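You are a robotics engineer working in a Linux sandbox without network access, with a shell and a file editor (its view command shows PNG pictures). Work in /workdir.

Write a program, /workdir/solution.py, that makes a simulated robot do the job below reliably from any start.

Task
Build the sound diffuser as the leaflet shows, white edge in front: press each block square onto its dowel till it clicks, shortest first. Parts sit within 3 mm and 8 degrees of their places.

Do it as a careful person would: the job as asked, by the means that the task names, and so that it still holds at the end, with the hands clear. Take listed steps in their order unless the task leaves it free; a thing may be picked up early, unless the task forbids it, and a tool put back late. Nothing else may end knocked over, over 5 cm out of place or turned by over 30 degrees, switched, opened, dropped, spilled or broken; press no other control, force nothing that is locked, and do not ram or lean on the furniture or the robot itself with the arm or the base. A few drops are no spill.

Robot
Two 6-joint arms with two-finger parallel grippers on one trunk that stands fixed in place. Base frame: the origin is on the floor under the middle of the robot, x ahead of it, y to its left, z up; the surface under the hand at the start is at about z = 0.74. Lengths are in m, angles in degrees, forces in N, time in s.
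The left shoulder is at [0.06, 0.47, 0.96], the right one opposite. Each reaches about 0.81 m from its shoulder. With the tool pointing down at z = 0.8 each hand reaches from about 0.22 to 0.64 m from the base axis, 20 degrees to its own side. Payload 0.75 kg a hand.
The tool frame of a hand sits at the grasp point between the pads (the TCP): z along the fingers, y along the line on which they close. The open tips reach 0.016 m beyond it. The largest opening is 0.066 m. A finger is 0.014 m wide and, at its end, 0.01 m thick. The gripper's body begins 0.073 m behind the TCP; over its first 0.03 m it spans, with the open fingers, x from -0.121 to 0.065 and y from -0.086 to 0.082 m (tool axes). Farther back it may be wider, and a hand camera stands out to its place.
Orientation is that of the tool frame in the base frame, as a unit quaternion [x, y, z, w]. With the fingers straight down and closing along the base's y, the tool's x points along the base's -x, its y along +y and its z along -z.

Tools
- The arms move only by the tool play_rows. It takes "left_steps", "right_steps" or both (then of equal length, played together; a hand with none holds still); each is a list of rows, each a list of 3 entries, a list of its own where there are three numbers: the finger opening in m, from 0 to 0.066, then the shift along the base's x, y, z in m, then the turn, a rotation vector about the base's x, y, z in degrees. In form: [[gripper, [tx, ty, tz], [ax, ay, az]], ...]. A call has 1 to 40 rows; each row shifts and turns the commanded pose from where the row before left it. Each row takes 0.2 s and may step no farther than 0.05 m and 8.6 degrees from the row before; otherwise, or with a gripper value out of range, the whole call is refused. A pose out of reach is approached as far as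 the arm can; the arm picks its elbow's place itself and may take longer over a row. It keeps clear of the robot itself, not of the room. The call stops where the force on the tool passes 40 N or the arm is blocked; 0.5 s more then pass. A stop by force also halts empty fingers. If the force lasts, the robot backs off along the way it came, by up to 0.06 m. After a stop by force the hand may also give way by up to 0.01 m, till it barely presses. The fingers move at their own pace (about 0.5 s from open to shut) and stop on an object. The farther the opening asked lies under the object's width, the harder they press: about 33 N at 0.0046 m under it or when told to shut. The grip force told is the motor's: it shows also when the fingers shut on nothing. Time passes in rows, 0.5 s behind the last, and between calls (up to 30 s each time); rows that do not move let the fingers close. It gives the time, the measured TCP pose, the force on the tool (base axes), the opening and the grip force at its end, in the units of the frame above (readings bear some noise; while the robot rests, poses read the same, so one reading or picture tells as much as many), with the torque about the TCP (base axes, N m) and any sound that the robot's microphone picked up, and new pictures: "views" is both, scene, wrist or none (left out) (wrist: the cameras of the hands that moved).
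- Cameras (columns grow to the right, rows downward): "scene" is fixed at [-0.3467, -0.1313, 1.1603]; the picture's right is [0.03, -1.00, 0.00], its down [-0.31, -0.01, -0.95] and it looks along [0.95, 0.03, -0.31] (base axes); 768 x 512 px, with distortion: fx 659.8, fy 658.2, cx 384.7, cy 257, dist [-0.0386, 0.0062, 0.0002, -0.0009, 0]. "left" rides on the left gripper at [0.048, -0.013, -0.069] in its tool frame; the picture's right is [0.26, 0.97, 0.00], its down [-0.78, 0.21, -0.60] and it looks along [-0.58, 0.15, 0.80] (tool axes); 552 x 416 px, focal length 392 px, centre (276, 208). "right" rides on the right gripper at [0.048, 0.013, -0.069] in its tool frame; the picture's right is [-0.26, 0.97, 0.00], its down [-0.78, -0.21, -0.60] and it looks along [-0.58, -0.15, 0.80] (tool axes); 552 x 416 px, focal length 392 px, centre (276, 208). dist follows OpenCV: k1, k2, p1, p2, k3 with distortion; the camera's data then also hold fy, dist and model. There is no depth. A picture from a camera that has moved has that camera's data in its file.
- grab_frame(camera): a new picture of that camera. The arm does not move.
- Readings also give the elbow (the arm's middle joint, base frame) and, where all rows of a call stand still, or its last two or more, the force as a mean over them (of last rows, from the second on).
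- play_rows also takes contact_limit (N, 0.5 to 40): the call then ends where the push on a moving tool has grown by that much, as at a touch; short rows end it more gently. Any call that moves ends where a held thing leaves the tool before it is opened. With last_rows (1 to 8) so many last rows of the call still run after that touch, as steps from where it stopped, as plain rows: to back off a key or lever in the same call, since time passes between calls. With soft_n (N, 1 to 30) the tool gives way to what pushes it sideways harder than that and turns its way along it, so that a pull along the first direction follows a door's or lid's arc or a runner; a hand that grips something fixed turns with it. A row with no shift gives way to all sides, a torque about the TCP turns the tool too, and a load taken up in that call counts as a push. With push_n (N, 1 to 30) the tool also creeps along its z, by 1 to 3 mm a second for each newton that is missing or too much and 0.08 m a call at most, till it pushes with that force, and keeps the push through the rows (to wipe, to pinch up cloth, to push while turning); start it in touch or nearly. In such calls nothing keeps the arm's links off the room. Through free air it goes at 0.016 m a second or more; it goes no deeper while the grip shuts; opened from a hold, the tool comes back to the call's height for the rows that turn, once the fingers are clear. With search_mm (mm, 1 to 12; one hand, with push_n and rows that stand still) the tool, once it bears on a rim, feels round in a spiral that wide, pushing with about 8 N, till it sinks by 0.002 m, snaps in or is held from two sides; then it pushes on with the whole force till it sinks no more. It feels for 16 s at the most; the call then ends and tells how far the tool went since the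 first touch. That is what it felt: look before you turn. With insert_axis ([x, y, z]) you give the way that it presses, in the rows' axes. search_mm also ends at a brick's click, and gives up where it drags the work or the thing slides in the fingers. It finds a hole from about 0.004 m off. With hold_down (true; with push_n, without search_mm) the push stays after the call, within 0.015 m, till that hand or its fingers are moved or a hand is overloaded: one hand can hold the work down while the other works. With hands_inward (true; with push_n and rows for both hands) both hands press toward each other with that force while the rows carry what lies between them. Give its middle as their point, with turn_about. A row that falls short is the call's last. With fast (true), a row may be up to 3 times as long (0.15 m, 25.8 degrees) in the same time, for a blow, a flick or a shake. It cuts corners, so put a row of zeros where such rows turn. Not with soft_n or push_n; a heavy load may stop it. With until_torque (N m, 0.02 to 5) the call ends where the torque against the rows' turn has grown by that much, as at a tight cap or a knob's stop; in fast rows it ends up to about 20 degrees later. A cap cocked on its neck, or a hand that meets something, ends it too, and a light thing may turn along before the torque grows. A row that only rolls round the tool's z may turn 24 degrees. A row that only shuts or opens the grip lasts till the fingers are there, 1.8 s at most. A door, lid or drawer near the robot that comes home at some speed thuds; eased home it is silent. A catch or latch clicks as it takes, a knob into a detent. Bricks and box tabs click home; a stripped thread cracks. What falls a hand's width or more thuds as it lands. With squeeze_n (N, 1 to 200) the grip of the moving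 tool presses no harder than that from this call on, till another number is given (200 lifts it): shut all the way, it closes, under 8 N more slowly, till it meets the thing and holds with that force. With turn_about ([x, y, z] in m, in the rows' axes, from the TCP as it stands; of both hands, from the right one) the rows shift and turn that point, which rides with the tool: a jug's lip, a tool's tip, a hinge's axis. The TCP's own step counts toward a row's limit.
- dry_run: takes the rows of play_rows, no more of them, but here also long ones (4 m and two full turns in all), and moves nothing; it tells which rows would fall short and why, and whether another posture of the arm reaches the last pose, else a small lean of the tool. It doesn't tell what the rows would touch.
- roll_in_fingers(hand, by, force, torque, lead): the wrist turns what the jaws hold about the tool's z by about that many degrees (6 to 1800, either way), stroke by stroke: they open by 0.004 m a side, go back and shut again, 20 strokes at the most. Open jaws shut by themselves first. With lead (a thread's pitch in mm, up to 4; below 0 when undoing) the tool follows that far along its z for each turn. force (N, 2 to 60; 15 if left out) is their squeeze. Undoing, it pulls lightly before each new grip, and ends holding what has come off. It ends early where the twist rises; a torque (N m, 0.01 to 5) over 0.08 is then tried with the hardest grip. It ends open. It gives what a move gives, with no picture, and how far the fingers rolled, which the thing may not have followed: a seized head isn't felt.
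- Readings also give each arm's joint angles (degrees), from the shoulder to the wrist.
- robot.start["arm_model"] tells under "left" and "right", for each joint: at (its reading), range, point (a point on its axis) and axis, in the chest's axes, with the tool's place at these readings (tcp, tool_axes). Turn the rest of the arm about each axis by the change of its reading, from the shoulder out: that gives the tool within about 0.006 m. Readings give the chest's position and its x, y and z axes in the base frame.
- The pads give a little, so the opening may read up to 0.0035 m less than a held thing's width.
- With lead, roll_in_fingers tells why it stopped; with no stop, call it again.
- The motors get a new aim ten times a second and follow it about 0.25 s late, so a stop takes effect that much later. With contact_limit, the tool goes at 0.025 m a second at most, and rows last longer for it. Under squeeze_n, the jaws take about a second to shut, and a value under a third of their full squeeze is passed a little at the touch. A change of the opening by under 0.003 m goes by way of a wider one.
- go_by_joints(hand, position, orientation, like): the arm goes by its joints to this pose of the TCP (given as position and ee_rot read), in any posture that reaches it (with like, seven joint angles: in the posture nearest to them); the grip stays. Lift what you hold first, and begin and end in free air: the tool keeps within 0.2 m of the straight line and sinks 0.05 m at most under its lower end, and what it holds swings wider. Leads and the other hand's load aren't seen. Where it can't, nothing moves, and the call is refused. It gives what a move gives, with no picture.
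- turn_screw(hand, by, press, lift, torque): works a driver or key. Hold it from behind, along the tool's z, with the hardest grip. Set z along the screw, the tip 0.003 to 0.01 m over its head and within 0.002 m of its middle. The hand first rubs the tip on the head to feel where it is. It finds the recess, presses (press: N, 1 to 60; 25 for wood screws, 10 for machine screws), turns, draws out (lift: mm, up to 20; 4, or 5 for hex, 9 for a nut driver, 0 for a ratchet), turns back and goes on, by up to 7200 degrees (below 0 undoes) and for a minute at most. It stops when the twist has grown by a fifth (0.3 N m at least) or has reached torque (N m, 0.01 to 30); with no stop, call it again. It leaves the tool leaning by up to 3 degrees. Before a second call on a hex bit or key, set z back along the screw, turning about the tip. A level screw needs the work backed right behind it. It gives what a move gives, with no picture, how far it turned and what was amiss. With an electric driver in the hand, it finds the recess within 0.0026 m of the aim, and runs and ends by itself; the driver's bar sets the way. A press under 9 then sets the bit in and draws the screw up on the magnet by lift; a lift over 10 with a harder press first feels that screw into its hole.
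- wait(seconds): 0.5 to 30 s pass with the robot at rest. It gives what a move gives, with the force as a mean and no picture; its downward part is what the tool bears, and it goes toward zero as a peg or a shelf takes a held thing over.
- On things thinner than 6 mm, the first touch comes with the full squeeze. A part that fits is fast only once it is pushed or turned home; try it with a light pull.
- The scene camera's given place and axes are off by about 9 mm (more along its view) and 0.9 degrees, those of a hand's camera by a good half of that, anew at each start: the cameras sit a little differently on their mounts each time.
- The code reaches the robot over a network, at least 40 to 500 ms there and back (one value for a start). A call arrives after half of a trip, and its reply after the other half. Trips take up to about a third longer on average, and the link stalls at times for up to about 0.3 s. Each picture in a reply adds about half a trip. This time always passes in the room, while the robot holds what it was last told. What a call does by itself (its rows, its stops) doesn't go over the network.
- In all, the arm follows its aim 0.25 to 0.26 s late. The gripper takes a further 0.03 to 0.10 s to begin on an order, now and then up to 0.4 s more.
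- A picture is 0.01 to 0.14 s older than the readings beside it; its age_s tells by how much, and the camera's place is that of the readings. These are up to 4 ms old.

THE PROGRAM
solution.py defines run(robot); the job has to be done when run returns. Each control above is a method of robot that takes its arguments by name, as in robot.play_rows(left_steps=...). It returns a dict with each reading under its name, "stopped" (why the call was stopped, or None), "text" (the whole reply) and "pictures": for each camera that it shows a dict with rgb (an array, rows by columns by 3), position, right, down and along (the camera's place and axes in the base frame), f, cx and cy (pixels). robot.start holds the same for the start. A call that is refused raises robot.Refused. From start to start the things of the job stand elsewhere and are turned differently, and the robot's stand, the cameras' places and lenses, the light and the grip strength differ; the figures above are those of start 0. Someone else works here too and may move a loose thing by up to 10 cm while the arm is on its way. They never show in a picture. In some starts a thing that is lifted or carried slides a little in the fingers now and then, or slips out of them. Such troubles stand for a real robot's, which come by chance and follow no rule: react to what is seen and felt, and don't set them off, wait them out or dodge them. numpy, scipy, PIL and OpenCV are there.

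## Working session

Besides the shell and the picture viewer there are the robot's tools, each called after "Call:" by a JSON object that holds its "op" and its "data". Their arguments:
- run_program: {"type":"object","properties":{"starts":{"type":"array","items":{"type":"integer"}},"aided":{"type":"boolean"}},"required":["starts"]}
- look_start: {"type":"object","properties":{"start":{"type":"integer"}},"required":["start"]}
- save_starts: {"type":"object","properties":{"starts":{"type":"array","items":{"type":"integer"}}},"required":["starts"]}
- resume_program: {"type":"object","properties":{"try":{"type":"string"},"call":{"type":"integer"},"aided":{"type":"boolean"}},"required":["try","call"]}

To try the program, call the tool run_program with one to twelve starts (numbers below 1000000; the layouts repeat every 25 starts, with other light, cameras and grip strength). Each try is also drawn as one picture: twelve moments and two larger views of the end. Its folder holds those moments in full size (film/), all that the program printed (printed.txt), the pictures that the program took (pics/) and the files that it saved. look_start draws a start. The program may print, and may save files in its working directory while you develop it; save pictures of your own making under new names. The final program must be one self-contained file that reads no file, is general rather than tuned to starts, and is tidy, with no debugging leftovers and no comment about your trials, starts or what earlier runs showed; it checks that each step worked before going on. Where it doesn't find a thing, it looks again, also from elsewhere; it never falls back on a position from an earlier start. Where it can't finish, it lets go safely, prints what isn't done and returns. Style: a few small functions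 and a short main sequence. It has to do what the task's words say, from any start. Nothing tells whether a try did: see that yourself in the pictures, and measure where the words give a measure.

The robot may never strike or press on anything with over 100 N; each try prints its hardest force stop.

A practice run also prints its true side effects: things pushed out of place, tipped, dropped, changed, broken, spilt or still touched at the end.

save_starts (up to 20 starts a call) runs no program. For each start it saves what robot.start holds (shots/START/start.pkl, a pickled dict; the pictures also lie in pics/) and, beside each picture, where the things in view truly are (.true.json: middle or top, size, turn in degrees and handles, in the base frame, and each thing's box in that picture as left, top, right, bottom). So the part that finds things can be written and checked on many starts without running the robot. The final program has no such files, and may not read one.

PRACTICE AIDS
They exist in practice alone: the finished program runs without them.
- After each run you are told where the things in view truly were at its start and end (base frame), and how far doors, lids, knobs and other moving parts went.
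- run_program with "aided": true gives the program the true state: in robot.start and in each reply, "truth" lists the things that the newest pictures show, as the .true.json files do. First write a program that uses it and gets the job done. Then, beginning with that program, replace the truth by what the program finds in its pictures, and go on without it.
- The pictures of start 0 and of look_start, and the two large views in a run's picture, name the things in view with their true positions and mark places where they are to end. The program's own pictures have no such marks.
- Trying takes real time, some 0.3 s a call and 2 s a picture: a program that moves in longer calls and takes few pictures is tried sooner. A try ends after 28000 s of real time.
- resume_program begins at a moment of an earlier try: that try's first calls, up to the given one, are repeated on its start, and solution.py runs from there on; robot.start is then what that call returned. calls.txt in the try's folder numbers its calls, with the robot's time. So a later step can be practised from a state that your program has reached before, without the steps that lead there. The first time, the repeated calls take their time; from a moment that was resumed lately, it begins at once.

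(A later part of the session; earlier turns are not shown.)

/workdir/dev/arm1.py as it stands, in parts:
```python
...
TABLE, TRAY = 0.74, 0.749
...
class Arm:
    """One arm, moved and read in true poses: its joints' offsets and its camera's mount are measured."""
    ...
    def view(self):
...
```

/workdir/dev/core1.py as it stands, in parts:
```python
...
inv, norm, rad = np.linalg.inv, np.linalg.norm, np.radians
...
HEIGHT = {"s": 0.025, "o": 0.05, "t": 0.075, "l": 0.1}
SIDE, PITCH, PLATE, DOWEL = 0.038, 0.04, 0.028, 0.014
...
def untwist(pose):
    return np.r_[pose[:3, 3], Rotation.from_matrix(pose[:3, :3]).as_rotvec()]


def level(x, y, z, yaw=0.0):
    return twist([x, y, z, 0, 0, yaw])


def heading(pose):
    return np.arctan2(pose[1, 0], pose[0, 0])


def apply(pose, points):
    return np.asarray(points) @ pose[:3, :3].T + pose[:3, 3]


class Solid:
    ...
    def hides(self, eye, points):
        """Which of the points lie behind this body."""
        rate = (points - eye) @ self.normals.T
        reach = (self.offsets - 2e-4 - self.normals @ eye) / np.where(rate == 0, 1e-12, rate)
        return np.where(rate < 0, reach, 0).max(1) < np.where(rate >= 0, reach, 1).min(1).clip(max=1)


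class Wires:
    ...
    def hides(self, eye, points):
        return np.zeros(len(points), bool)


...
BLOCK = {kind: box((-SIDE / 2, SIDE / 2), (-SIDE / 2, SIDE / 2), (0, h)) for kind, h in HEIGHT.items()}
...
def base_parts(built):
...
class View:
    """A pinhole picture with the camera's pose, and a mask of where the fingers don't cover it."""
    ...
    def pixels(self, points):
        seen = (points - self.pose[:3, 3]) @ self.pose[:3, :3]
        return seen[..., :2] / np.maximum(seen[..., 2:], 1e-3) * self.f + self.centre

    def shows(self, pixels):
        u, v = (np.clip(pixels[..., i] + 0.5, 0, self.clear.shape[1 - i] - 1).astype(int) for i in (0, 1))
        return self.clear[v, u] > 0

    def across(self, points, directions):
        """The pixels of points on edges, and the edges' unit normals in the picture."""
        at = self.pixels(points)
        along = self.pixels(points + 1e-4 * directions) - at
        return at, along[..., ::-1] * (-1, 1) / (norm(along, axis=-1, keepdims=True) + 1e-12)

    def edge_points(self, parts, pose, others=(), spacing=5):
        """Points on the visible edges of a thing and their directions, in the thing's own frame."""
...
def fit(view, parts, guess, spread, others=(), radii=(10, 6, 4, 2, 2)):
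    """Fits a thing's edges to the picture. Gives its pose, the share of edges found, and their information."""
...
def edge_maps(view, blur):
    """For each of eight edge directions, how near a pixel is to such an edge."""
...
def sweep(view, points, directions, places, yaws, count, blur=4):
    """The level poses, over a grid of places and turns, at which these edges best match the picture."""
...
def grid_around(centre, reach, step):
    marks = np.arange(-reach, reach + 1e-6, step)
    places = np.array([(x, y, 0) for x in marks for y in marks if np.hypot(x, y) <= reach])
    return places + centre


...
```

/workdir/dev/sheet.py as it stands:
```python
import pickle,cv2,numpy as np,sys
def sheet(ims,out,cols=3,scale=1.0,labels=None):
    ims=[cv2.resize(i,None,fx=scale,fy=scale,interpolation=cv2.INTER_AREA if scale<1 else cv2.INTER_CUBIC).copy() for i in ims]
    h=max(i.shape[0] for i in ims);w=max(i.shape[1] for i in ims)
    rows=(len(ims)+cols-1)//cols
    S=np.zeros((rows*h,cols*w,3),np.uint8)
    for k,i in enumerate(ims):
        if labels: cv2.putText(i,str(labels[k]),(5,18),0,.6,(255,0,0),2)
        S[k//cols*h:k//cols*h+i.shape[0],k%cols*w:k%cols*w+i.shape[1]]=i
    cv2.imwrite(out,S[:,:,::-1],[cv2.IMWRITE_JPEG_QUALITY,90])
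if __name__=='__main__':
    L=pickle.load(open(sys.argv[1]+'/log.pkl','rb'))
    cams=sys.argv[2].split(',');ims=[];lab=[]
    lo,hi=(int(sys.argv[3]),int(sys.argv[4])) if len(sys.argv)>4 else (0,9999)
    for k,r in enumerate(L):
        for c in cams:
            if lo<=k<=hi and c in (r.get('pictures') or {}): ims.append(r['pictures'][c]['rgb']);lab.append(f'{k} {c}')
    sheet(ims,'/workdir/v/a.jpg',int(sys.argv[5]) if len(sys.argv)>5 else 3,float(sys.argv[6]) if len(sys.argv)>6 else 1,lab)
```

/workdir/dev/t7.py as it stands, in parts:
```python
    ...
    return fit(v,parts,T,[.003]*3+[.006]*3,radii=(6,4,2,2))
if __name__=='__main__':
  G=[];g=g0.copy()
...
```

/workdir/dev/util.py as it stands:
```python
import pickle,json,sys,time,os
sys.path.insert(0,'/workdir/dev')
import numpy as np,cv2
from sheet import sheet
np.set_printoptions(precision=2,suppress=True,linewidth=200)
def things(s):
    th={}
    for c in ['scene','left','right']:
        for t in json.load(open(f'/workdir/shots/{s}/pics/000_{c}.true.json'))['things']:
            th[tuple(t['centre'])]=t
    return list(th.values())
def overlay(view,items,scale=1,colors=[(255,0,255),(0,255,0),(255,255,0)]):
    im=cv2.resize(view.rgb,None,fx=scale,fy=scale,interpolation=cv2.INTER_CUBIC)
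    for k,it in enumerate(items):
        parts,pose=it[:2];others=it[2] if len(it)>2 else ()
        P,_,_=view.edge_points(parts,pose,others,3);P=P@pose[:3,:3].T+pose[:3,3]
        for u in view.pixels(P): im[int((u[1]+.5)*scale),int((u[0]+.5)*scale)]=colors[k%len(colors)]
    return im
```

```bash
cd /workdir; python - <<'E'
import sys;sys.path.insert(0,'dev')
from util import *
from core1 import *
for s in range(25):
    T=things(s);b=[t for t in T if 'base' in t['name']][0]
    tl=[t for t in T if 'tall' in t['name']];lo=[t for t in T if 'low' in t['name']]
    if len(tl)<4 or len(lo)<4: print(s,'incomplete');continue
    c=np.mean([t['centre'] for t in tl+lo],0);d=np.mean([t['centre'] for t in tl],0)-np.mean([t['centre'] for t in lo],0);yaw=np.arctan2(d[1],d[0])-np.pi/2
    F=level(c[0],c[1],.74,yaw);B=inv(F)@level(*b['centre'][:2],.74,rad(b['yaw']))
    sh=[(apply(inv(F),t['centre'])[:2].round(3),t['yaw'],t['centre'][2]) for t in T if 'short' in t['name']]
    odd=[x for x in sh if abs(x[0][1]+.1035)>.004 or abs(x[1]-np.degrees(yaw))>3]
    print(s,'tray',c[:2].round(3).tolist(),round(np.degrees(yaw),1),'base in tray',B[:2,3].round(3).tolist(),round(np.degrees(heading(B))),'shoulder',apply(inv(F),[.06,-.47,0])[:2].round(2).tolist(),len(T),odd)
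E
```

```text
0 tray [0.442, 0.025] -46.8 base in tray [0.261, -0.045] 11 shoulder [0.1, -0.62] 16 []
1 tray [0.43, 0.089] -44.4 base in tray [0.251, -0.078] -13 shoulder [0.13, -0.66] 16 []
2 tray [0.424, 0.079] -45.0 base in tray [0.253, -0.042] -8 shoulder [0.13, -0.65] 16 []
3 tray [0.447, 0.098] -45.9 base in tray [0.266, -0.062] -5 shoulder [0.14, -0.67] 16 []
4 tray [0.435, 0.081] -45.0 base in tray [0.265, -0.031] -1 shoulder [0.12, -0.65] 16 []
5 tray [0.4, 0.187] -45.0 base in tray [0.252, -0.041] 4 shoulder [0.22, -0.7] 16 []
6 tray [0.437, 0.019] -46.8 base in tray [0.256, -0.001] 13 shoulder [0.1, -0.61] 16 []
7 tray [0.435, 0.081] -45.0 base in tray [0.247, -0.079] -4 shoulder [0.12, -0.65] 16 [(array([ 0.1, -0.1]), 71.0, 0.761)]
8 tray [0.473, 0.122] -44.3 base in tray [0.257, -0.033] 11 shoulder [0.12, -0.71] 16 []
9 tray [0.435, 0.011] -45.0 base in tray [0.26, -0.039] 1 shoulder [0.07, -0.6] 16 []
10 tray [0.435, 0.011] -45.0 base in tray [0.254, -0.084] -2 shoulder [0.07, -0.6] 16 []
11 tray [0.435, 0.011] -45.0 base in tray [0.261, -0.025] -3 shoulder [0.07, -0.6] 16 []
12 tray [0.435, 0.152] -44.9 base in tray [0.24, -0.083] -3 shoulder [0.17, -0.71] 16 []
13 tray [0.435, 0.152] -44.9 base in tray [0.264, -0.069] -6 shoulder [0.17, -0.71] 16 []
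14 tray [0.4, 0.187] -45.0 base in tray [0.254, -0.056] 10 shoulder [0.22, -0.7] 16 [(array([ 0.11, -0.1 ]), 134.0, 0.761)]
15 tray [0.435, 0.081] -45.0 base in tray [0.253, -0.053] -5 shoulder [0.12, -0.65] 16 []
16 tray [0.441, 0.166] -47.3 base in tray [0.262, -0.027] 13 shoulder [0.21, -0.71] 16 []
17 tray [0.435, 0.011] -45.0 base in tray [0.273, -0.008] -11 shoulder [0.07, -0.6] 16 []
18 tray [0.435, 0.011] -45.0 base in tray [0.264, -0.063] 4 shoulder [0.07, -0.6] 16 []
19 tray [0.435, 0.011] -45.0 base in tray [0.255, -0.037] -3 shoulder [0.07, -0.6] 16 []
20 tray [0.44, 0.022] -45.3 base in tray [0.276, -0.081] 5 shoulder [0.08, -0.62] 16 []
21 tray [0.47, 0.187] -45.0 base in tray [0.252, -0.078] -5 shoulder [0.17, -0.75] 16 [(array([ 0.03, -0.12]), 43.0, 0.761)]
22 tray [0.475, 0.128] -42.6 base in tray [0.263, -0.113] -6 shoulder [0.1, -0.72] 16 []
23 tray [0.426, 0.152] -45.0 base in tray [0.272, -0.026] -9 shoulder [0.18, -0.7] 16 [(array([ 0.11, -0.12]), 102.0, 0.761)]
24 tray [0.435, 0.152] -44.9 base in tray [0.259, -0.072] 6 shoulder [0.17, -0.71] 16 []
```

View /workdir/runs/007_start10/film/04_43s.png

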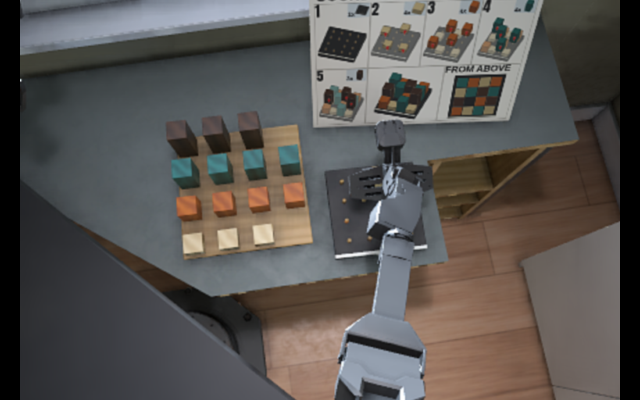

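```bash
cd /workdir; python -c "
import cv2,glob,sys
sys.path.insert(0,'dev')
from sheet import sheet
fs=[sorted(glob.glob(f'runs/{r}/film/*.png'))[0] for r in ['003_start8','005_start2','005_start13','006_start3','006_start4','013_start11']]
sheet([cv2.imread(f)[:,:,::-1] for f in fs],'v/a.jpg',3,1,[f[5:17] for f in fs])"
```

```text
Traceback (most recent call last):
  File "<string>", line 5, in <module>
    fs=[sorted(glob.glob(f'runs/{r}/film/*.png'))[0] for r in ['003_start8','005_start2','005_start13','006_start3','006_start4','013_start11']]
        ~~~~~~~~~~~~~~~~~~~~~~~~~~~~~~~~~~~~~~~~~^^^
IndexError: list index out of range
```

View /workdir/v/a.jpg

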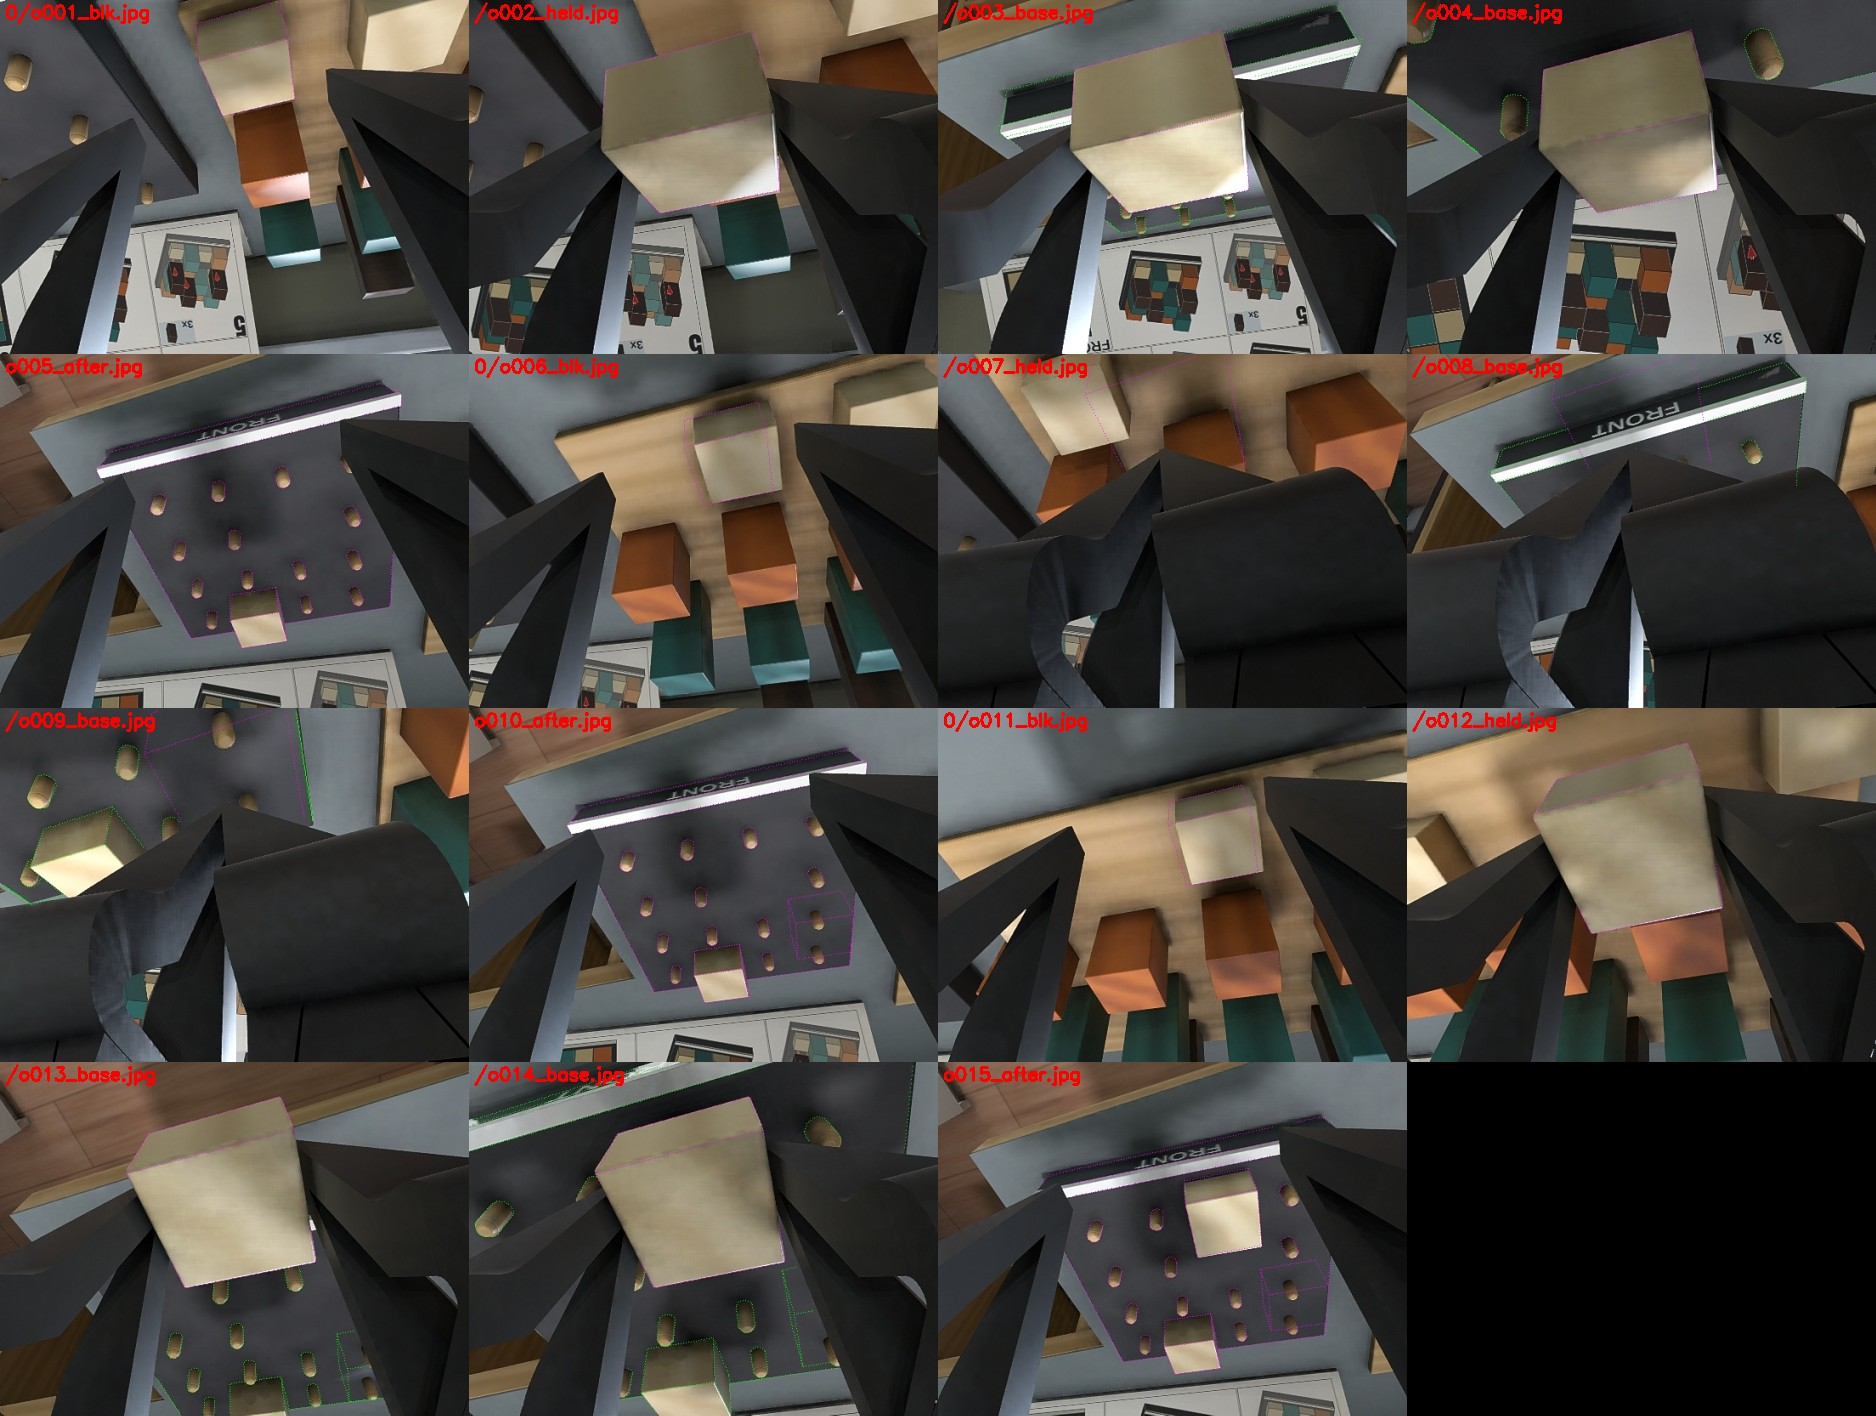

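```bash
cd /workdir; ls runs/*/film | head -30; cat > dev/t_ortho.py <<'E'
import sys;sys.path.insert(0,'dev')
from util import *
from core1 import *
ims=[]
for s in range(25):
    T=things(s);b=[t for t in T if 'base' in t['name']][0]
    tl=[t for t in T if 'tall' in t['name']];lo=[t for t in T if 'low' in t['name']]
    c=np.mean([t['centre'] for t in tl+lo],0);d=np.mean([t['centre'] for t in tl],0)-np.mean([t['centre'] for t in lo],0);yaw=np.arctan2(d[1],d[0])-np.pi/2
    F=level(c[0],c[1],.74,rad(-45))
    S=pickle.load(open(f'shots/{s}/start.pkl','rb'));v=View(S['pictures']['scene'])
    B=level(*b['centre'][:2],.74,rad(b['yaw']))
    xs,ys=np.meshgrid(np.arange(-.25,.55,.0022),np.arange(.25,-.35,-.0022))
    px=np.float32(v.pixels(apply(F,np.stack([xs,ys,0*xs],-1))))
    im=cv2.remap(v.rgb,px,None,cv2.INTER_LINEAR)
    P=apply(inv(F)@B,[(-.09,-.09,0),(.09,-.09,0),(.09,.09,0),(-.09,.09,0)])
    cv2.polylines(im,[np.int32(np.c_[(P[:,0]+.25)/.0022,(.25-P[:,1])/.0022])],True,(0,255,0),1)
    for y in(-.2,): cv2.line(im,(0,int((.25-y)/.0022)),(400,int((.25-y)/.0022)),(255,255,0),1)
    ims.append(im)
sheet(ims,'v/a.jpg',5,1,list(map(str,range(25))))
E
python dev/t_ortho.py
```

```text
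runs/004_start10/film:
00_0s.png
01_4s.png
02_15s.png
03_21s.png
04_26s.png
05_36s.png
06_37s.png
07_41s.png
08_43s.png
09_45s.png
10_50s.png
11_50s.png

runs/005_start10/film:
00_0s.png
01_12s.png
02_18s.png
03_31s.png
04_43s.png
05_49s.png
06_63s.png
07_68s.png
08_83s.png
09_94s.png
10_101s.png
11_107s.png

runs/005_start13/film:
00_0s.png
```

View /workdir/v/a.jpg

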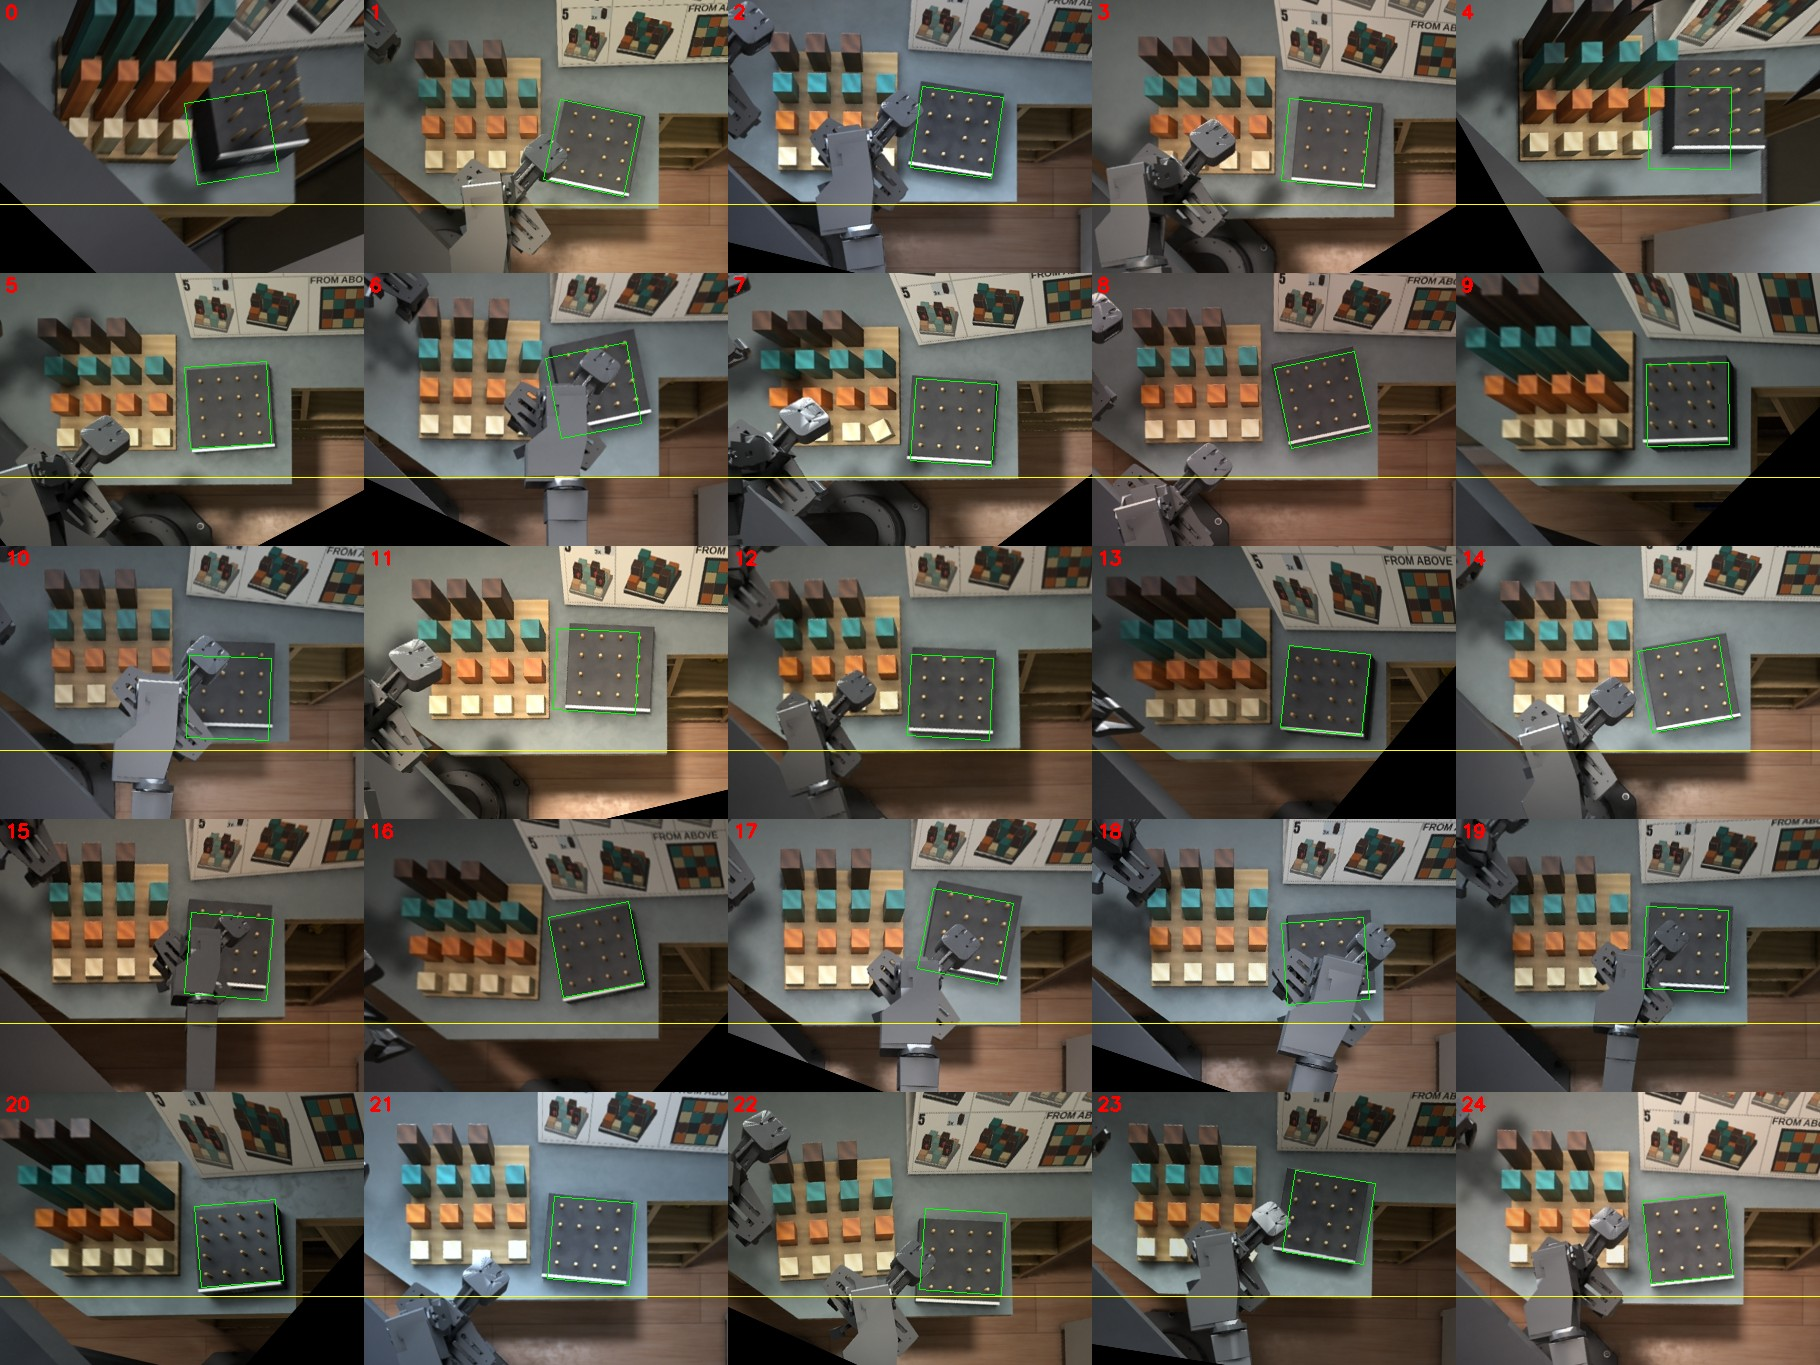

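```bash
cd /workdir; cat > dev/t_group.py <<'E'
import sys;sys.path.insert(0,'dev')
from util import *
from arm1 import *
KIND={'short':'s','low':'o','tall':'t','long':'l'}
def locate(view,parts,near,reach,swing,others=(),step=.005):
    points,directions,_=view.edge_points(parts,near,others,5)
    if len(points)<60: return near,0,None
    some=np.linspace(0,len(points)-1,150).astype(int)
    yaws=heading(near)+rad(np.arange(-swing,swing+1,3))
    guesses=sweep(view,points[some],directions[some],grid_around(near[:3,3],reach,step),yaws,4)
    return max((fit(view,parts,g,[.01]*3+[.05]*3,others) for g in guesses),key=lambda f:f[1])
class Rb: pass
out=[];ims=[]
for s in range(40):
    S=pickle.load(open(f'shots/{s}/start.pkl','rb'));rb=Rb();rb.start=S
    T=things(s);bl=[(KIND[t['name'].split()[0]],level(*t['centre'][:2],TRAY,rad(t['yaw']))) for t in T if 'base' not in t['name']]
    b=[t for t in T if 'base' in t['name']][0];B=level(*b['centre'][:2],TABLE,rad(b['yaw']))
    C=level(*np.mean([p[:3,3] for k,p in bl],0))
    parts=[(BLOCK[k],inv(C)@p) for k,p in bl]
    line=f'{s}'
    for side in('left','right'):
        A=Arm(rb,side);v=A.view();t0=time.time()
        P,q,info=locate(v,parts,C,.06,9)
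        n=len(v.edge_points(parts,P)[0]);nb=len(v.edge_points(base_parts({}),B)[0])
        line+=f' | {side} n {n} nb {nb} q {q:.2f} {untwist(inv(C)@P)[:3]*1000} {np.degrees(untwist(inv(C)@P)[3:])} {time.time()-t0:.1f}s'
        out.append((s,side,C@inv(P)@v.pose,q,n,bl,B,v.pose,v.clear))
        if s<12: ims.append(overlay(v,[(parts,P)]))
    print(line)
pickle.dump(out,open('dev/group.pkl','wb'))
sheet(ims,'v/a.jpg',6,.58)
E
python dev/t_group.py
```

```text
0 | left n 610 nb 0 q 0.88 [-4.7   4.1  -5.86] [-0.07  0.99  0.5 ] 0.6s | right n 69 nb 338 q 0.95 [ 3.49 16.41  7.84] [ 2.75  0.18 -1.6 ] 0.4s
1 | left n 540 nb 0 q 0.84 [13.44  8.42 -6.13] [ 2.8  -3.47 -2.94] 0.6s | right n 150 nb 278 q 0.94 [-1.54  6.28  1.15] [ 1.6   0.53 -1.07] 0.4s
2 | left n 759 nb 64 q 0.90 [-17.19 -23.51  -2.72] [-3.74  1.77 -0.28] 0.6s | right n 195 nb 328 q 0.87 [5.63 5.56 4.32] [ 2.03  0.06 -2.56] 0.4s
3 | left n 760 nb 9 q 0.91 [11.58  7.14  1.7 ] [ 2.02 -1.64 -1.69] 0.7s | right n 198 nb 331 q 0.94 [-8.72 -2.13 -4.68] [0.58 1.53 0.82] 0.5s
4 | left n 568 nb 0 q 0.85 [ 3.03 -5.6   0.27] [-1.24 -0.88  0.91] 0.5s | right n 326 nb 260 q 0.91 [ 1.61 -0.39  0.26] [ 1.75  0.65 -2.73] 0.4s
5 | left n 523 nb 19 q 0.90 [ 1.11 -2.88 -0.58] [-0.83 -0.27  0.92] 0.4s | right n 125 nb 290 q 0.91 [16.27  0.64  2.29] [ 0.89 -2.51 -0.84] 0.3s
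6 | left n 432 nb 0 q 0.75 [  1.23  25.62 -16.67] [ 5.38 -0.36 -3.12] 0.5s | right n 178 nb 323 q 0.84 [ 7.3   4.77 10.06] [ 3.13  1.51 -5.68] 0.3sTraceback (most recent call last):
  File "/workdir/dev/t_group.py", line 16, in <module>
    T=things(s);bl=[(KIND[t['name'].split()[0]],level(*t['centre'][:2],TRAY,rad(t['yaw']))) for t in T if 'base' not in t['name']]
                     ~~~~^^^^^^^^^^^^^^^^^^^^^^
KeyError: 'block'
```

View /workdir/v/a.jpg

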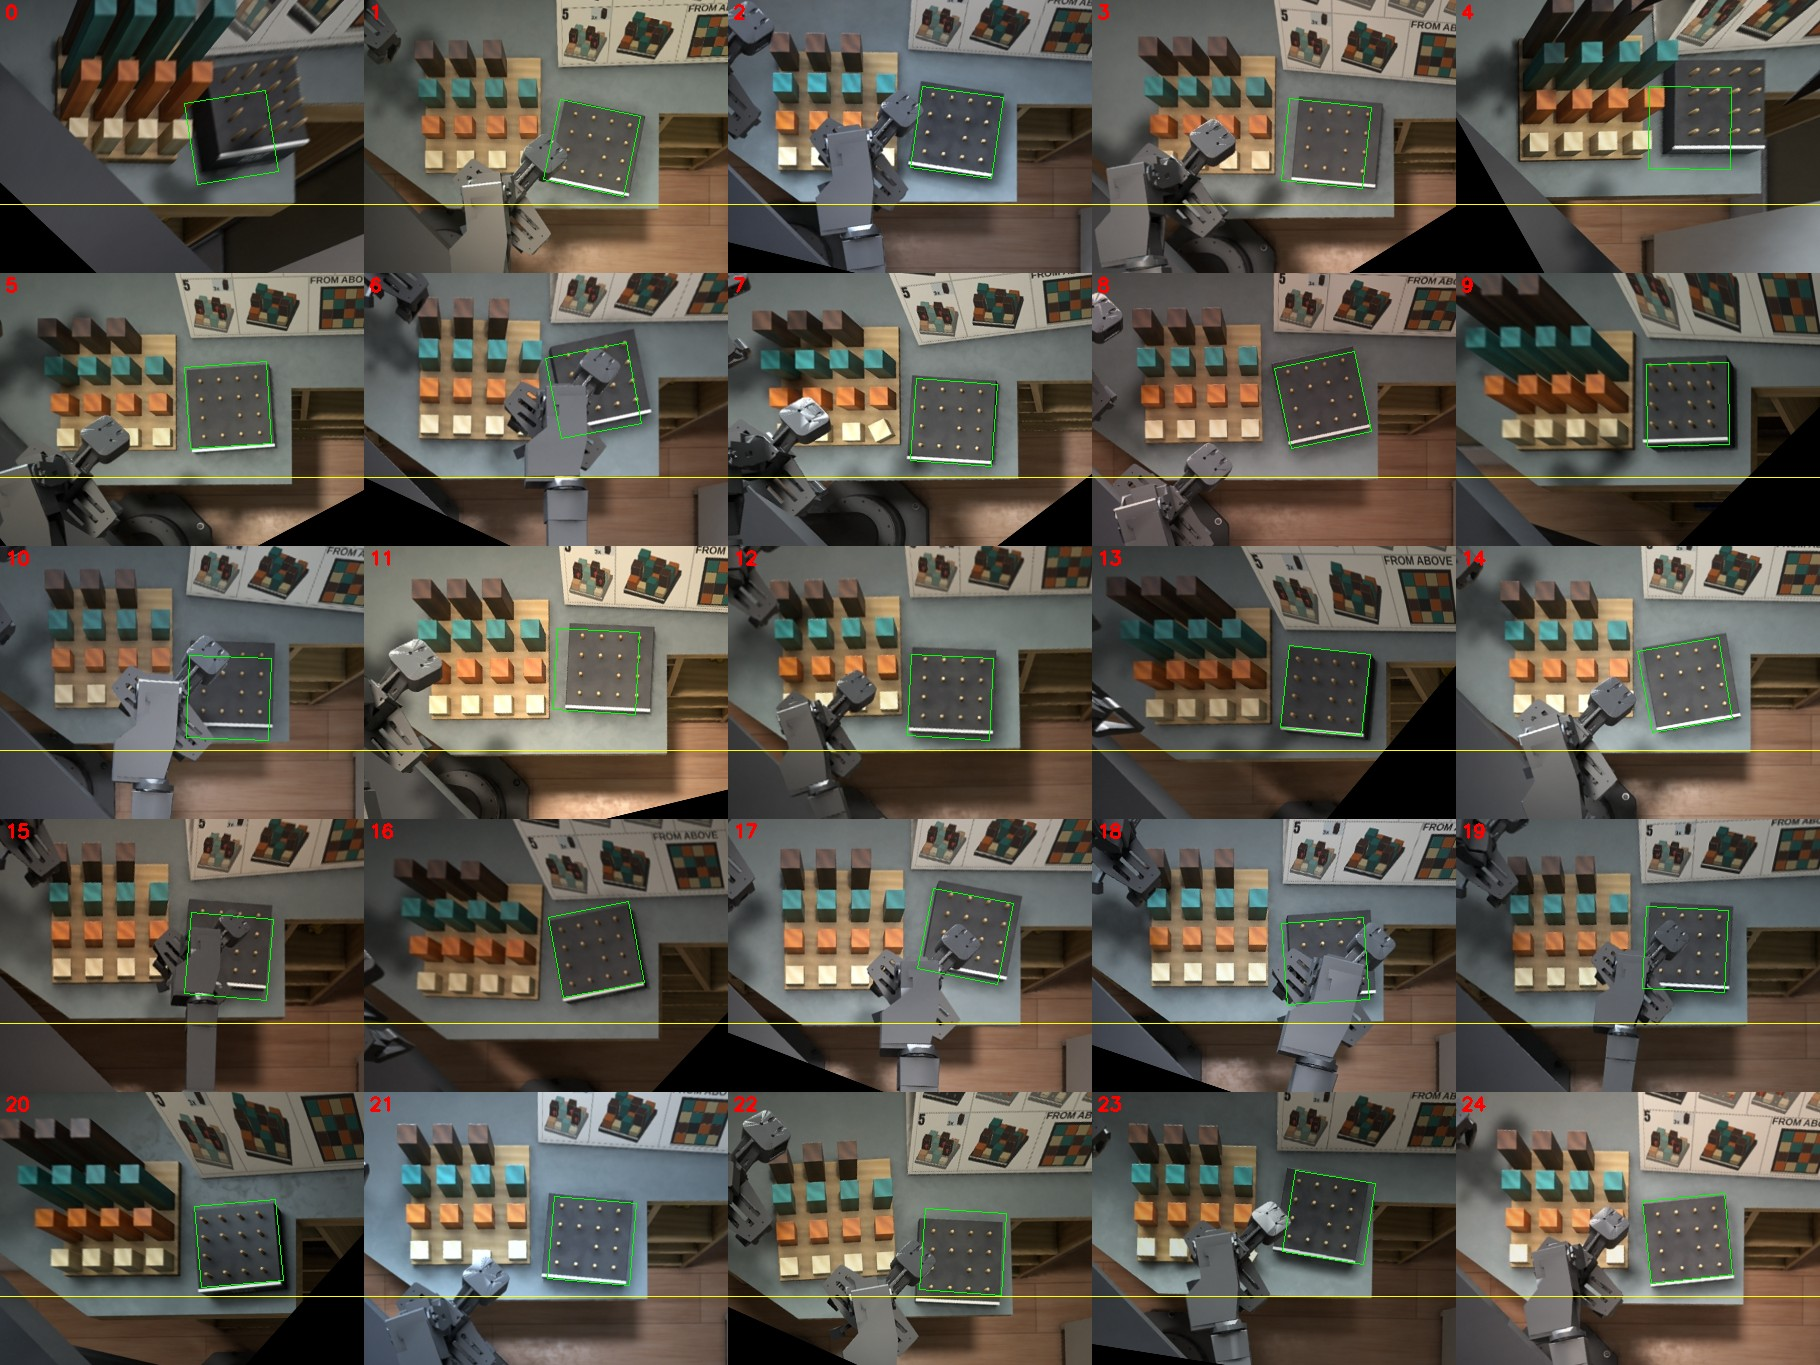

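```bash
cd /workdir; python - <<'E'
import sys;sys.path.insert(0,'dev')
from util import *
for s in (7,21): print([(t['name'],t['centre'],t['yaw'],t['size']) for t in things(s) if t['name'].split()[0] in('block','short')])
E
sed -i "s/for t in T if 'base' not in t\['name'\]\]/for t in T if t['name'].split()[0] in KIND]/; s/^    print(line)/    if s>6: print(line[:0]+' '.join(w for w in line.split('|')[0].split()),[ (o[1],o[4],round(float(o[3]),2)) for o in out[-2:]],end='; ')/" dev/t_group.py; python dev/t_group.py
```

```text
[('short block', [0.337, 0.033, 0.761], -45.0, [0.038, 0.038, 0.025]), ('short block', [0.386, -0.016, 0.761], -45.0, [0.038, 0.038, 0.025]), ('short block', [0.431, -0.057, 0.761], 71.0, [0.038, 0.038, 0.025]), ('block board', [0.435, 0.081, 0.744], -45.0, [0.258, 0.258, 0.009])]
[('short block', [0.324, 0.187, 0.761], -45.0, [0.038, 0.038, 0.025]), ('short block', [0.373, 0.139, 0.761], -45.0, [0.038, 0.038, 0.025]), ('short block', [0.402, 0.081, 0.761], 43.0, [0.038, 0.038, 0.025]), ('short block', [0.47, 0.041, 0.761], -45.0, [0.038, 0.038, 0.025])]
7 [('left', 573, 0.81), ('right', 189, 0.94)]; 8 [('left', 811, 0.85), ('right', 151, 0.91)]; 9 [('left', 275, 0.89), ('right', 258, 0.9)]; 10 [('left', 654, 0.8), ('right', 132, 0.94)]; 11 [('left', 563, 0.8), ('right', 292, 0.89)]; 12 [('left', 541, 0.89), ('right', 161, 0.89)]; 13 [('left', 547, 0.81), ('right', 205, 0.91)]; 14 [('left', 273, 0.86), ('right', 164, 0.92)]; 15 [('left', 685, 0.87), ('right', 106, 0.97)]; 16 [('left', 588, 0.81), ('right', 140, 0.89)]; 17 [('left', 634, 0.89), ('right', 119, 0.96)]; 18 [('left', 697, 0.83), ('right', 106, 0.84)]; 19 [('left', 563, 0.82), ('right', 144, 0.91)]; 20 [('left', 850, 0.83), ('right', 250, 0.91)]; 21 [('left', 754, 0.87), ('right', 114,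 0.87)]; 22 [('left', 785, 0.91), ('right', 205, 0.87)]; 23 [('left', 532, 0.93), ('right', 127, 0.84)]; 24 [('left', 490, 0.84), ('right', 162, 0.94)]; 25 [('left', 607, 0.83), ('right', 163, 0.9)]; 26 [('left', 850, 0.8), ('right', 326, 0.91)]; 27 [('left', 575, 0.87), ('right', 248, 0.83)]; 28 [('left', 775, 0.91), ('right', 51, 0.0)]; 29 [('left', 733, 0.84), ('right', 334, 0.91)]; 30 [('left', 139, 0.82), ('right', 123, 0.87)]; 31 [('left', 786, 0.77), ('right', 209, 0.88)]; 32 [('left', 512, 0.87), ('right', 201, 0.93)]; 33 [('left', 381, 0.88), ('right', 252, 0.92)]; 34 [('left', 394, 0.88), ('right', 162, 0.88)]; 35 [('left', 717, 0.9), ('right', 223, 0.91)]; 36 [('left', 598, 0.8), ('right', 430, 0.84)]; 37 [('left', 568, 0.75), ('right', 117, 0.94)]; 38 [('left', 555, 0.86), ('right', 138, 0.93)]; 39 [('left', 89, 0.81), ('right', 123, 0.95)]; 
```

```bash
cd /workdir; cat > dev/t_col.py <<'E'
import sys;sys.path.insert(0,'dev')
from util import *
from arm1 import *
G=pickle.load(open('dev/group.pkl','rb'))
D={}
for s,side,pose,q,n,bl,B,raw,clear in G:
    if q<.7: continue
    S=pickle.load(open(f'shots/{s}/start.pkl','rb'));v=View(S['pictures'][side],pose);v.clear=clear
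    eye=pose[:3,3]
    def col(P,skip=None):
        px=v.pixels(P);ok=v.shows(px)
        for j,(k2,p2) in enumerate(bl):
            if j!=skip: ok&=~BLOCK[k2].hides(apply(inv(p2),eye),apply(inv(p2),P))
        if ok.mean()<.6: return None
        u=np.int32(px[ok]+.5);return np.median(v.rgb[u[:,1],u[:,0]],0)
    g=np.array([(a,b) for a in(-.01,0,.01) for b in(-.01,0,.01)])
    for i,(k,p) in enumerate(bl):
        c=col(apply(p,np.c_[g,np.full(9,HEIGHT[k])]),i)
        if c is not None: D.setdefault(k+'top',[]).append(c)
        for r in range(4):
            F=p@level(0,0,0,r*np.pi/2);e=apply(inv(F),eye)
            if (e[0]-.019)/norm(e)>.2:
                c=col(apply(F,np.c_[np.full(9,.019),g[:,0],HEIGHT[k]-.012+g[:,1]*.7]),i)
                if c is not None: D.setdefault(k+'side',[]).append(c)
        c=col(apply(p,np.c_[g*.3+(.034,-.0),np.zeros(9)]))
        if c is not None and k=='s': D.setdefault('tray',[]).append(c)
im=np.full((700,1400,3),255,np.uint8)
C={'s':(200,200,0),'o':(255,100,0),'t':(0,160,160),'l':(90,40,90)}
for name,cs in D.items():
    cs=np.array(cs)+5;L=np.log(cs);a=L[:,0]-L[:,1];b=L[:,1]-L[:,2];br=L.mean(1)
    print(name,len(cs),'rg',np.percentile(a,[0,2,50,98,100]),'gb',np.percentile(b,[0,2,50,98,100]),'br',np.exp(np.percentile(br,[0,2,50,98,100])).round())
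    for x,y,z in zip(a,b,br):
        c=(0,0,0) if name=='tray' else C[name[0]]
        cv2.circle(im,(int(350+x*280),int(550-y*400)),2 if 'top' in name else 3,c,-1 if 'top' in name else 1)
        cv2.circle(im,(int(1050+x*280),int(690-(z-2.4)*210)),2 if 'top' in name else 3,c,-1 if 'top' in name else 1)
cv2.imwrite('v/b.png',im[:,:,::-1])
E
python dev/t_col.py
```

```text
otop 84 rg [0.13 0.29 0.47 0.58 0.62] gb [0.21 0.27 0.49 0.78 0.86] br [ 82.  96. 141. 187. 207.]
oside 115 rg [0.31 0.44 0.61 0.74 0.78] gb [0.25 0.35 0.74 1.07 1.14] br [30. 33. 56. 81. 84.]
tray 116 rg [-0.11 -0.1   0.16  0.23  0.3 ] gb [-0.06 -0.05  0.25  0.36  0.38] br [ 79.  89. 148. 198. 205.]
ttop 102 rg [-0.84 -0.78 -0.58 -0.35 -0.27] gb [-0.08 -0.07  0.01  0.07  0.09] br [ 70.  84. 124. 158. 182.]
tside 132 rg [-0.91 -0.86 -0.25  0.04  0.11] gb [-0.04 -0.02  0.19  0.37  0.39] br [25. 29. 49. 72. 82.]
stop 93 rg [-0.04 -0.03  0.01  0.13  0.18] gb [-0.    0.    0.12  0.26  0.28] br [162. 166. 236. 260. 260.]
sside 106 rg [0.04 0.05 0.14 0.3  0.34] gb [0.2  0.21 0.34 0.6  0.61] br [ 53.  57.  78. 136. 139.]
ltop 112 rg [0.06 0.09 0.2  0.31 0.34] gb [-0.04  0.01  0.09  0.19  0.2 ] br [ 64.  72.  97. 129. 140.]
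lside 175 rg [-0.02  0.02  0.15  0.33  0.41] gb [-0.04  0.    0.23  0.41  0.47] br [18. 20. 34. 52. 61.]
```

```bash
cd /workdir; cat > dev/t_inv.py <<'E'
import sys;sys.path.insert(0,'dev')
from util import *
from arm1 import *
def sweep2(view,maps,points,directions,places,yaws,count):
    def score(part, turn):
        at, normals = view.across(part[:, None] + apply(turn, points), apply(turn, directions))
        bins = np.rint(np.arctan2(normals[..., 1], normals[..., 0]) * 8 / np.pi).astype(int) % 8
        u, v = (np.clip(at[..., i] + 0.5, 0, maps.shape[2 - i] - 1).astype(int) for i in (0, 1))
        return maps[bins, v, u].mean(1)
    chunks = np.array_split(places, len(places) * len(points) // 10000 + 1)
    scores = [np.concatenate([score(part, level(0, 0, 0, yaw)) for part in chunks]) for yaw in yaws]
    best, turns = np.max(scores, 0), np.argmax(scores, 0)
    found = []
    for _ in range(count):
        k = best.argmax()
        found.append((best[k],level(*places[k], yaws[turns[k]])))
        best[norm(places - places[k], axis=1) < 0.015] = -100
    return found
def lid(h):
    P=np.array([(x,-SIDE/2,h) for x in(-.015,-.005,.005,.015)]);T=[level(0,0,0,k*np.pi/2) for k in range(4)]
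    return np.vstack([apply(t,P) for t in T]),np.repeat([t[:3,0] for t in T],4,0)
def spot(view,near,reach):
    maps=edge_maps(view,3);cands=[]
    for k,h in HEIGHT.items():
        places=grid_around(np.r_[near[:2],TRAY-.002],reach,.004);places=places[view.shows(view.pixels(places+(0,0,h)))]
        if len(places): cands+=[(sc,k,p) for sc,p in sweep2(view,maps,*lid(h),places,rad(np.arange(0,90,9)),12)]
    cands.sort(key=lambda c:-c[0]);out=[]
    for sc,k,p in cands:
        if sc<25: break
        T,q,_=fit(view,[(BLOCK[k],np.eye(4))],p,[.004,.004,.002,.005,.005,.1],radii=(5,3,2,2))
        out.append((sc,k,T,q,len(view.edge_points([(BLOCK[k],np.eye(4))],T)[0])))
    return out
if __name__=='__main__':
  G=pickle.load(open('dev/group.pkl','rb'));R=[];miss=0;tot=0;t0=time.time()
  for s,side,pose,q,n,bl,B,raw,clear in G[:50]:
    if q<.7 or len(bl)<15: continue
    S=pickle.load(open(f'shots/{s}/start.pkl','rb'));v=View(S['pictures'][side],pose);v.clear=clear
    out=spot(v,np.mean([p[:3,3] for k,p in bl],0),.28);hit=set()
    for sc,k,T,q,m in out:
        d=[norm(T[:2,3]-p[:2,3]) if k==k2 else 9 for k2,p in bl];ok=min(d)<.006
        if ok: hit.add(np.argmin(d))
        R.append((ok,sc,q,m,T[2,3]-TRAY,s,k))
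    for i,(k,p) in enumerate(bl):
        if v.shows(v.pixels(apply(p,lid(HEIGHT[k])[0]))).all(): tot+=1;miss+=i not in hit
  print('missed',miss,'of',tot,'time',time.time()-t0,len(R))
  for ok in(1,0):
    A=np.array([r[1:5] for r in R if r[0]==ok],float);print(ok,len(A));print(np.percentile(A*[1,1,1,1000],[0,2,10,50,90,98,100],axis=0).T)
  print(sorted([(round(float(r[2]),2),round(r[1]),r[3],round(r[4]*1000),r[5],r[6]) for r in R if not r[0]])[-25:])
E
python dev/t_inv.py
```

```text
missed 0 of 161 time 77.61071228981018 2208
1 230
[[ 36.75  42.94  50.98  68.69  73.69  76.23  78.62]
 [  0.68   0.78   0.83   0.92   0.97   0.98   1.  ]
 [ 24.    32.    45.    65.    82.1  102.36 123.  ]
 [ -4.5   -3.9   -3.35  -2.6   -1.7   -1.33  -0.44]]
0 1978
[[ 26.38  31.22  36.56  48.44  66.5   72.56  77.12]
 [  0.04   0.14   0.2    0.35   0.53   0.65   0.96]
 [ 20.    33.    42.    60.    82.    97.46 116.  ]
 [ -7.33  -3.83  -2.85  -1.97  -1.01  -0.13   3.91]]
[(0.69, 38, 20, -3, 12, 's'), (0.69, 45, 40, -2, 5, 'o'), (0.7, 43, 39, -3, 2, 'l'), (0.71, 42, 51, -2, 13, 's'), (0.71, 45, 46, -2, 19, 's'), (0.71, 47, 76, -1, 18, 't'), (0.71, 63, 84, -4, 8, 't'), (0.72, 40, 23, -2, 2, 's'), (0.72, 56, 60, -1, 5, 't'), (0.73, 49, 49, -2, 18, 'o'), (0.74, 65, 61, -5, 19, 'o'), (0.74, 70, 59, -1, 3, 'o'), (0.75, 36, 71, 0, 18, 'l'), (0.75, 41, 57, -1, 18, 't'), (0.75, 43, 36, -2, 0, 'o'), (0.75, 46, 28, -2, 3, 's'), (0.77, 42, 53, -2, 1, 't'), (0.83, 40, 34, -2, 0, 't'), (0.83, 44, 27, -2, 5, 'l'), (0.83, 68, 56, -4, 12, 'l'), (0.86, 43, 78, -4, 18, 'l'), (0.86, 68, 65, -3, 11, 't'), (0.9, 75, 54, -3, 11, 'o'), (0.95, 71, 46, -2, 11, 's'), (0.96, 52, 46, -2, 18, 's')]
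```

```bash
cd /workdir; cat > dev/t_inv2.py <<'E'
from t_inv import *
G=pickle.load(open('dev/group.pkl','rb'));ims=[]
for s,side,pose,q,n,bl,B,raw,clear in G[:50]:
    if s not in(0,5,11,12,18): continue
    S=pickle.load(open(f'shots/{s}/start.pkl','rb'));v=View(S['pictures'][side],pose);v.clear=clear
    out=spot(v,np.mean([p[:3,3] for k,p in bl],0),.28);it=[]
    for sc,k,T,q,m in out:
        d=[norm(T[:2,3]-p[:2,3]) if k==k2 else 9 for k2,p in bl]
        if min(d)>.006 and q>.8: it.append(([(BLOCK[k],np.eye(4))],T));print(s,side,k,q,min(d))
    if it: ims.append(overlay(v,it))
sheet(ims,'v/a.jpg',3,1)
E
python dev/t_inv2.py
```

```text
0 right t 0.83050925 0.16151881278535019
5 left l 0.8303727 0.07448238279289748
11 right o 0.8996331 0.07098482712084704
11 right s 0.94736844 0.07079038101779951
11 right t 0.86356264 0.07161755724750841
12 left l 0.82988256 0.07370941591539891
18 right s 0.9605263 0.006546718228240802
18 right l 0.8600912 0.21667408545290057
```

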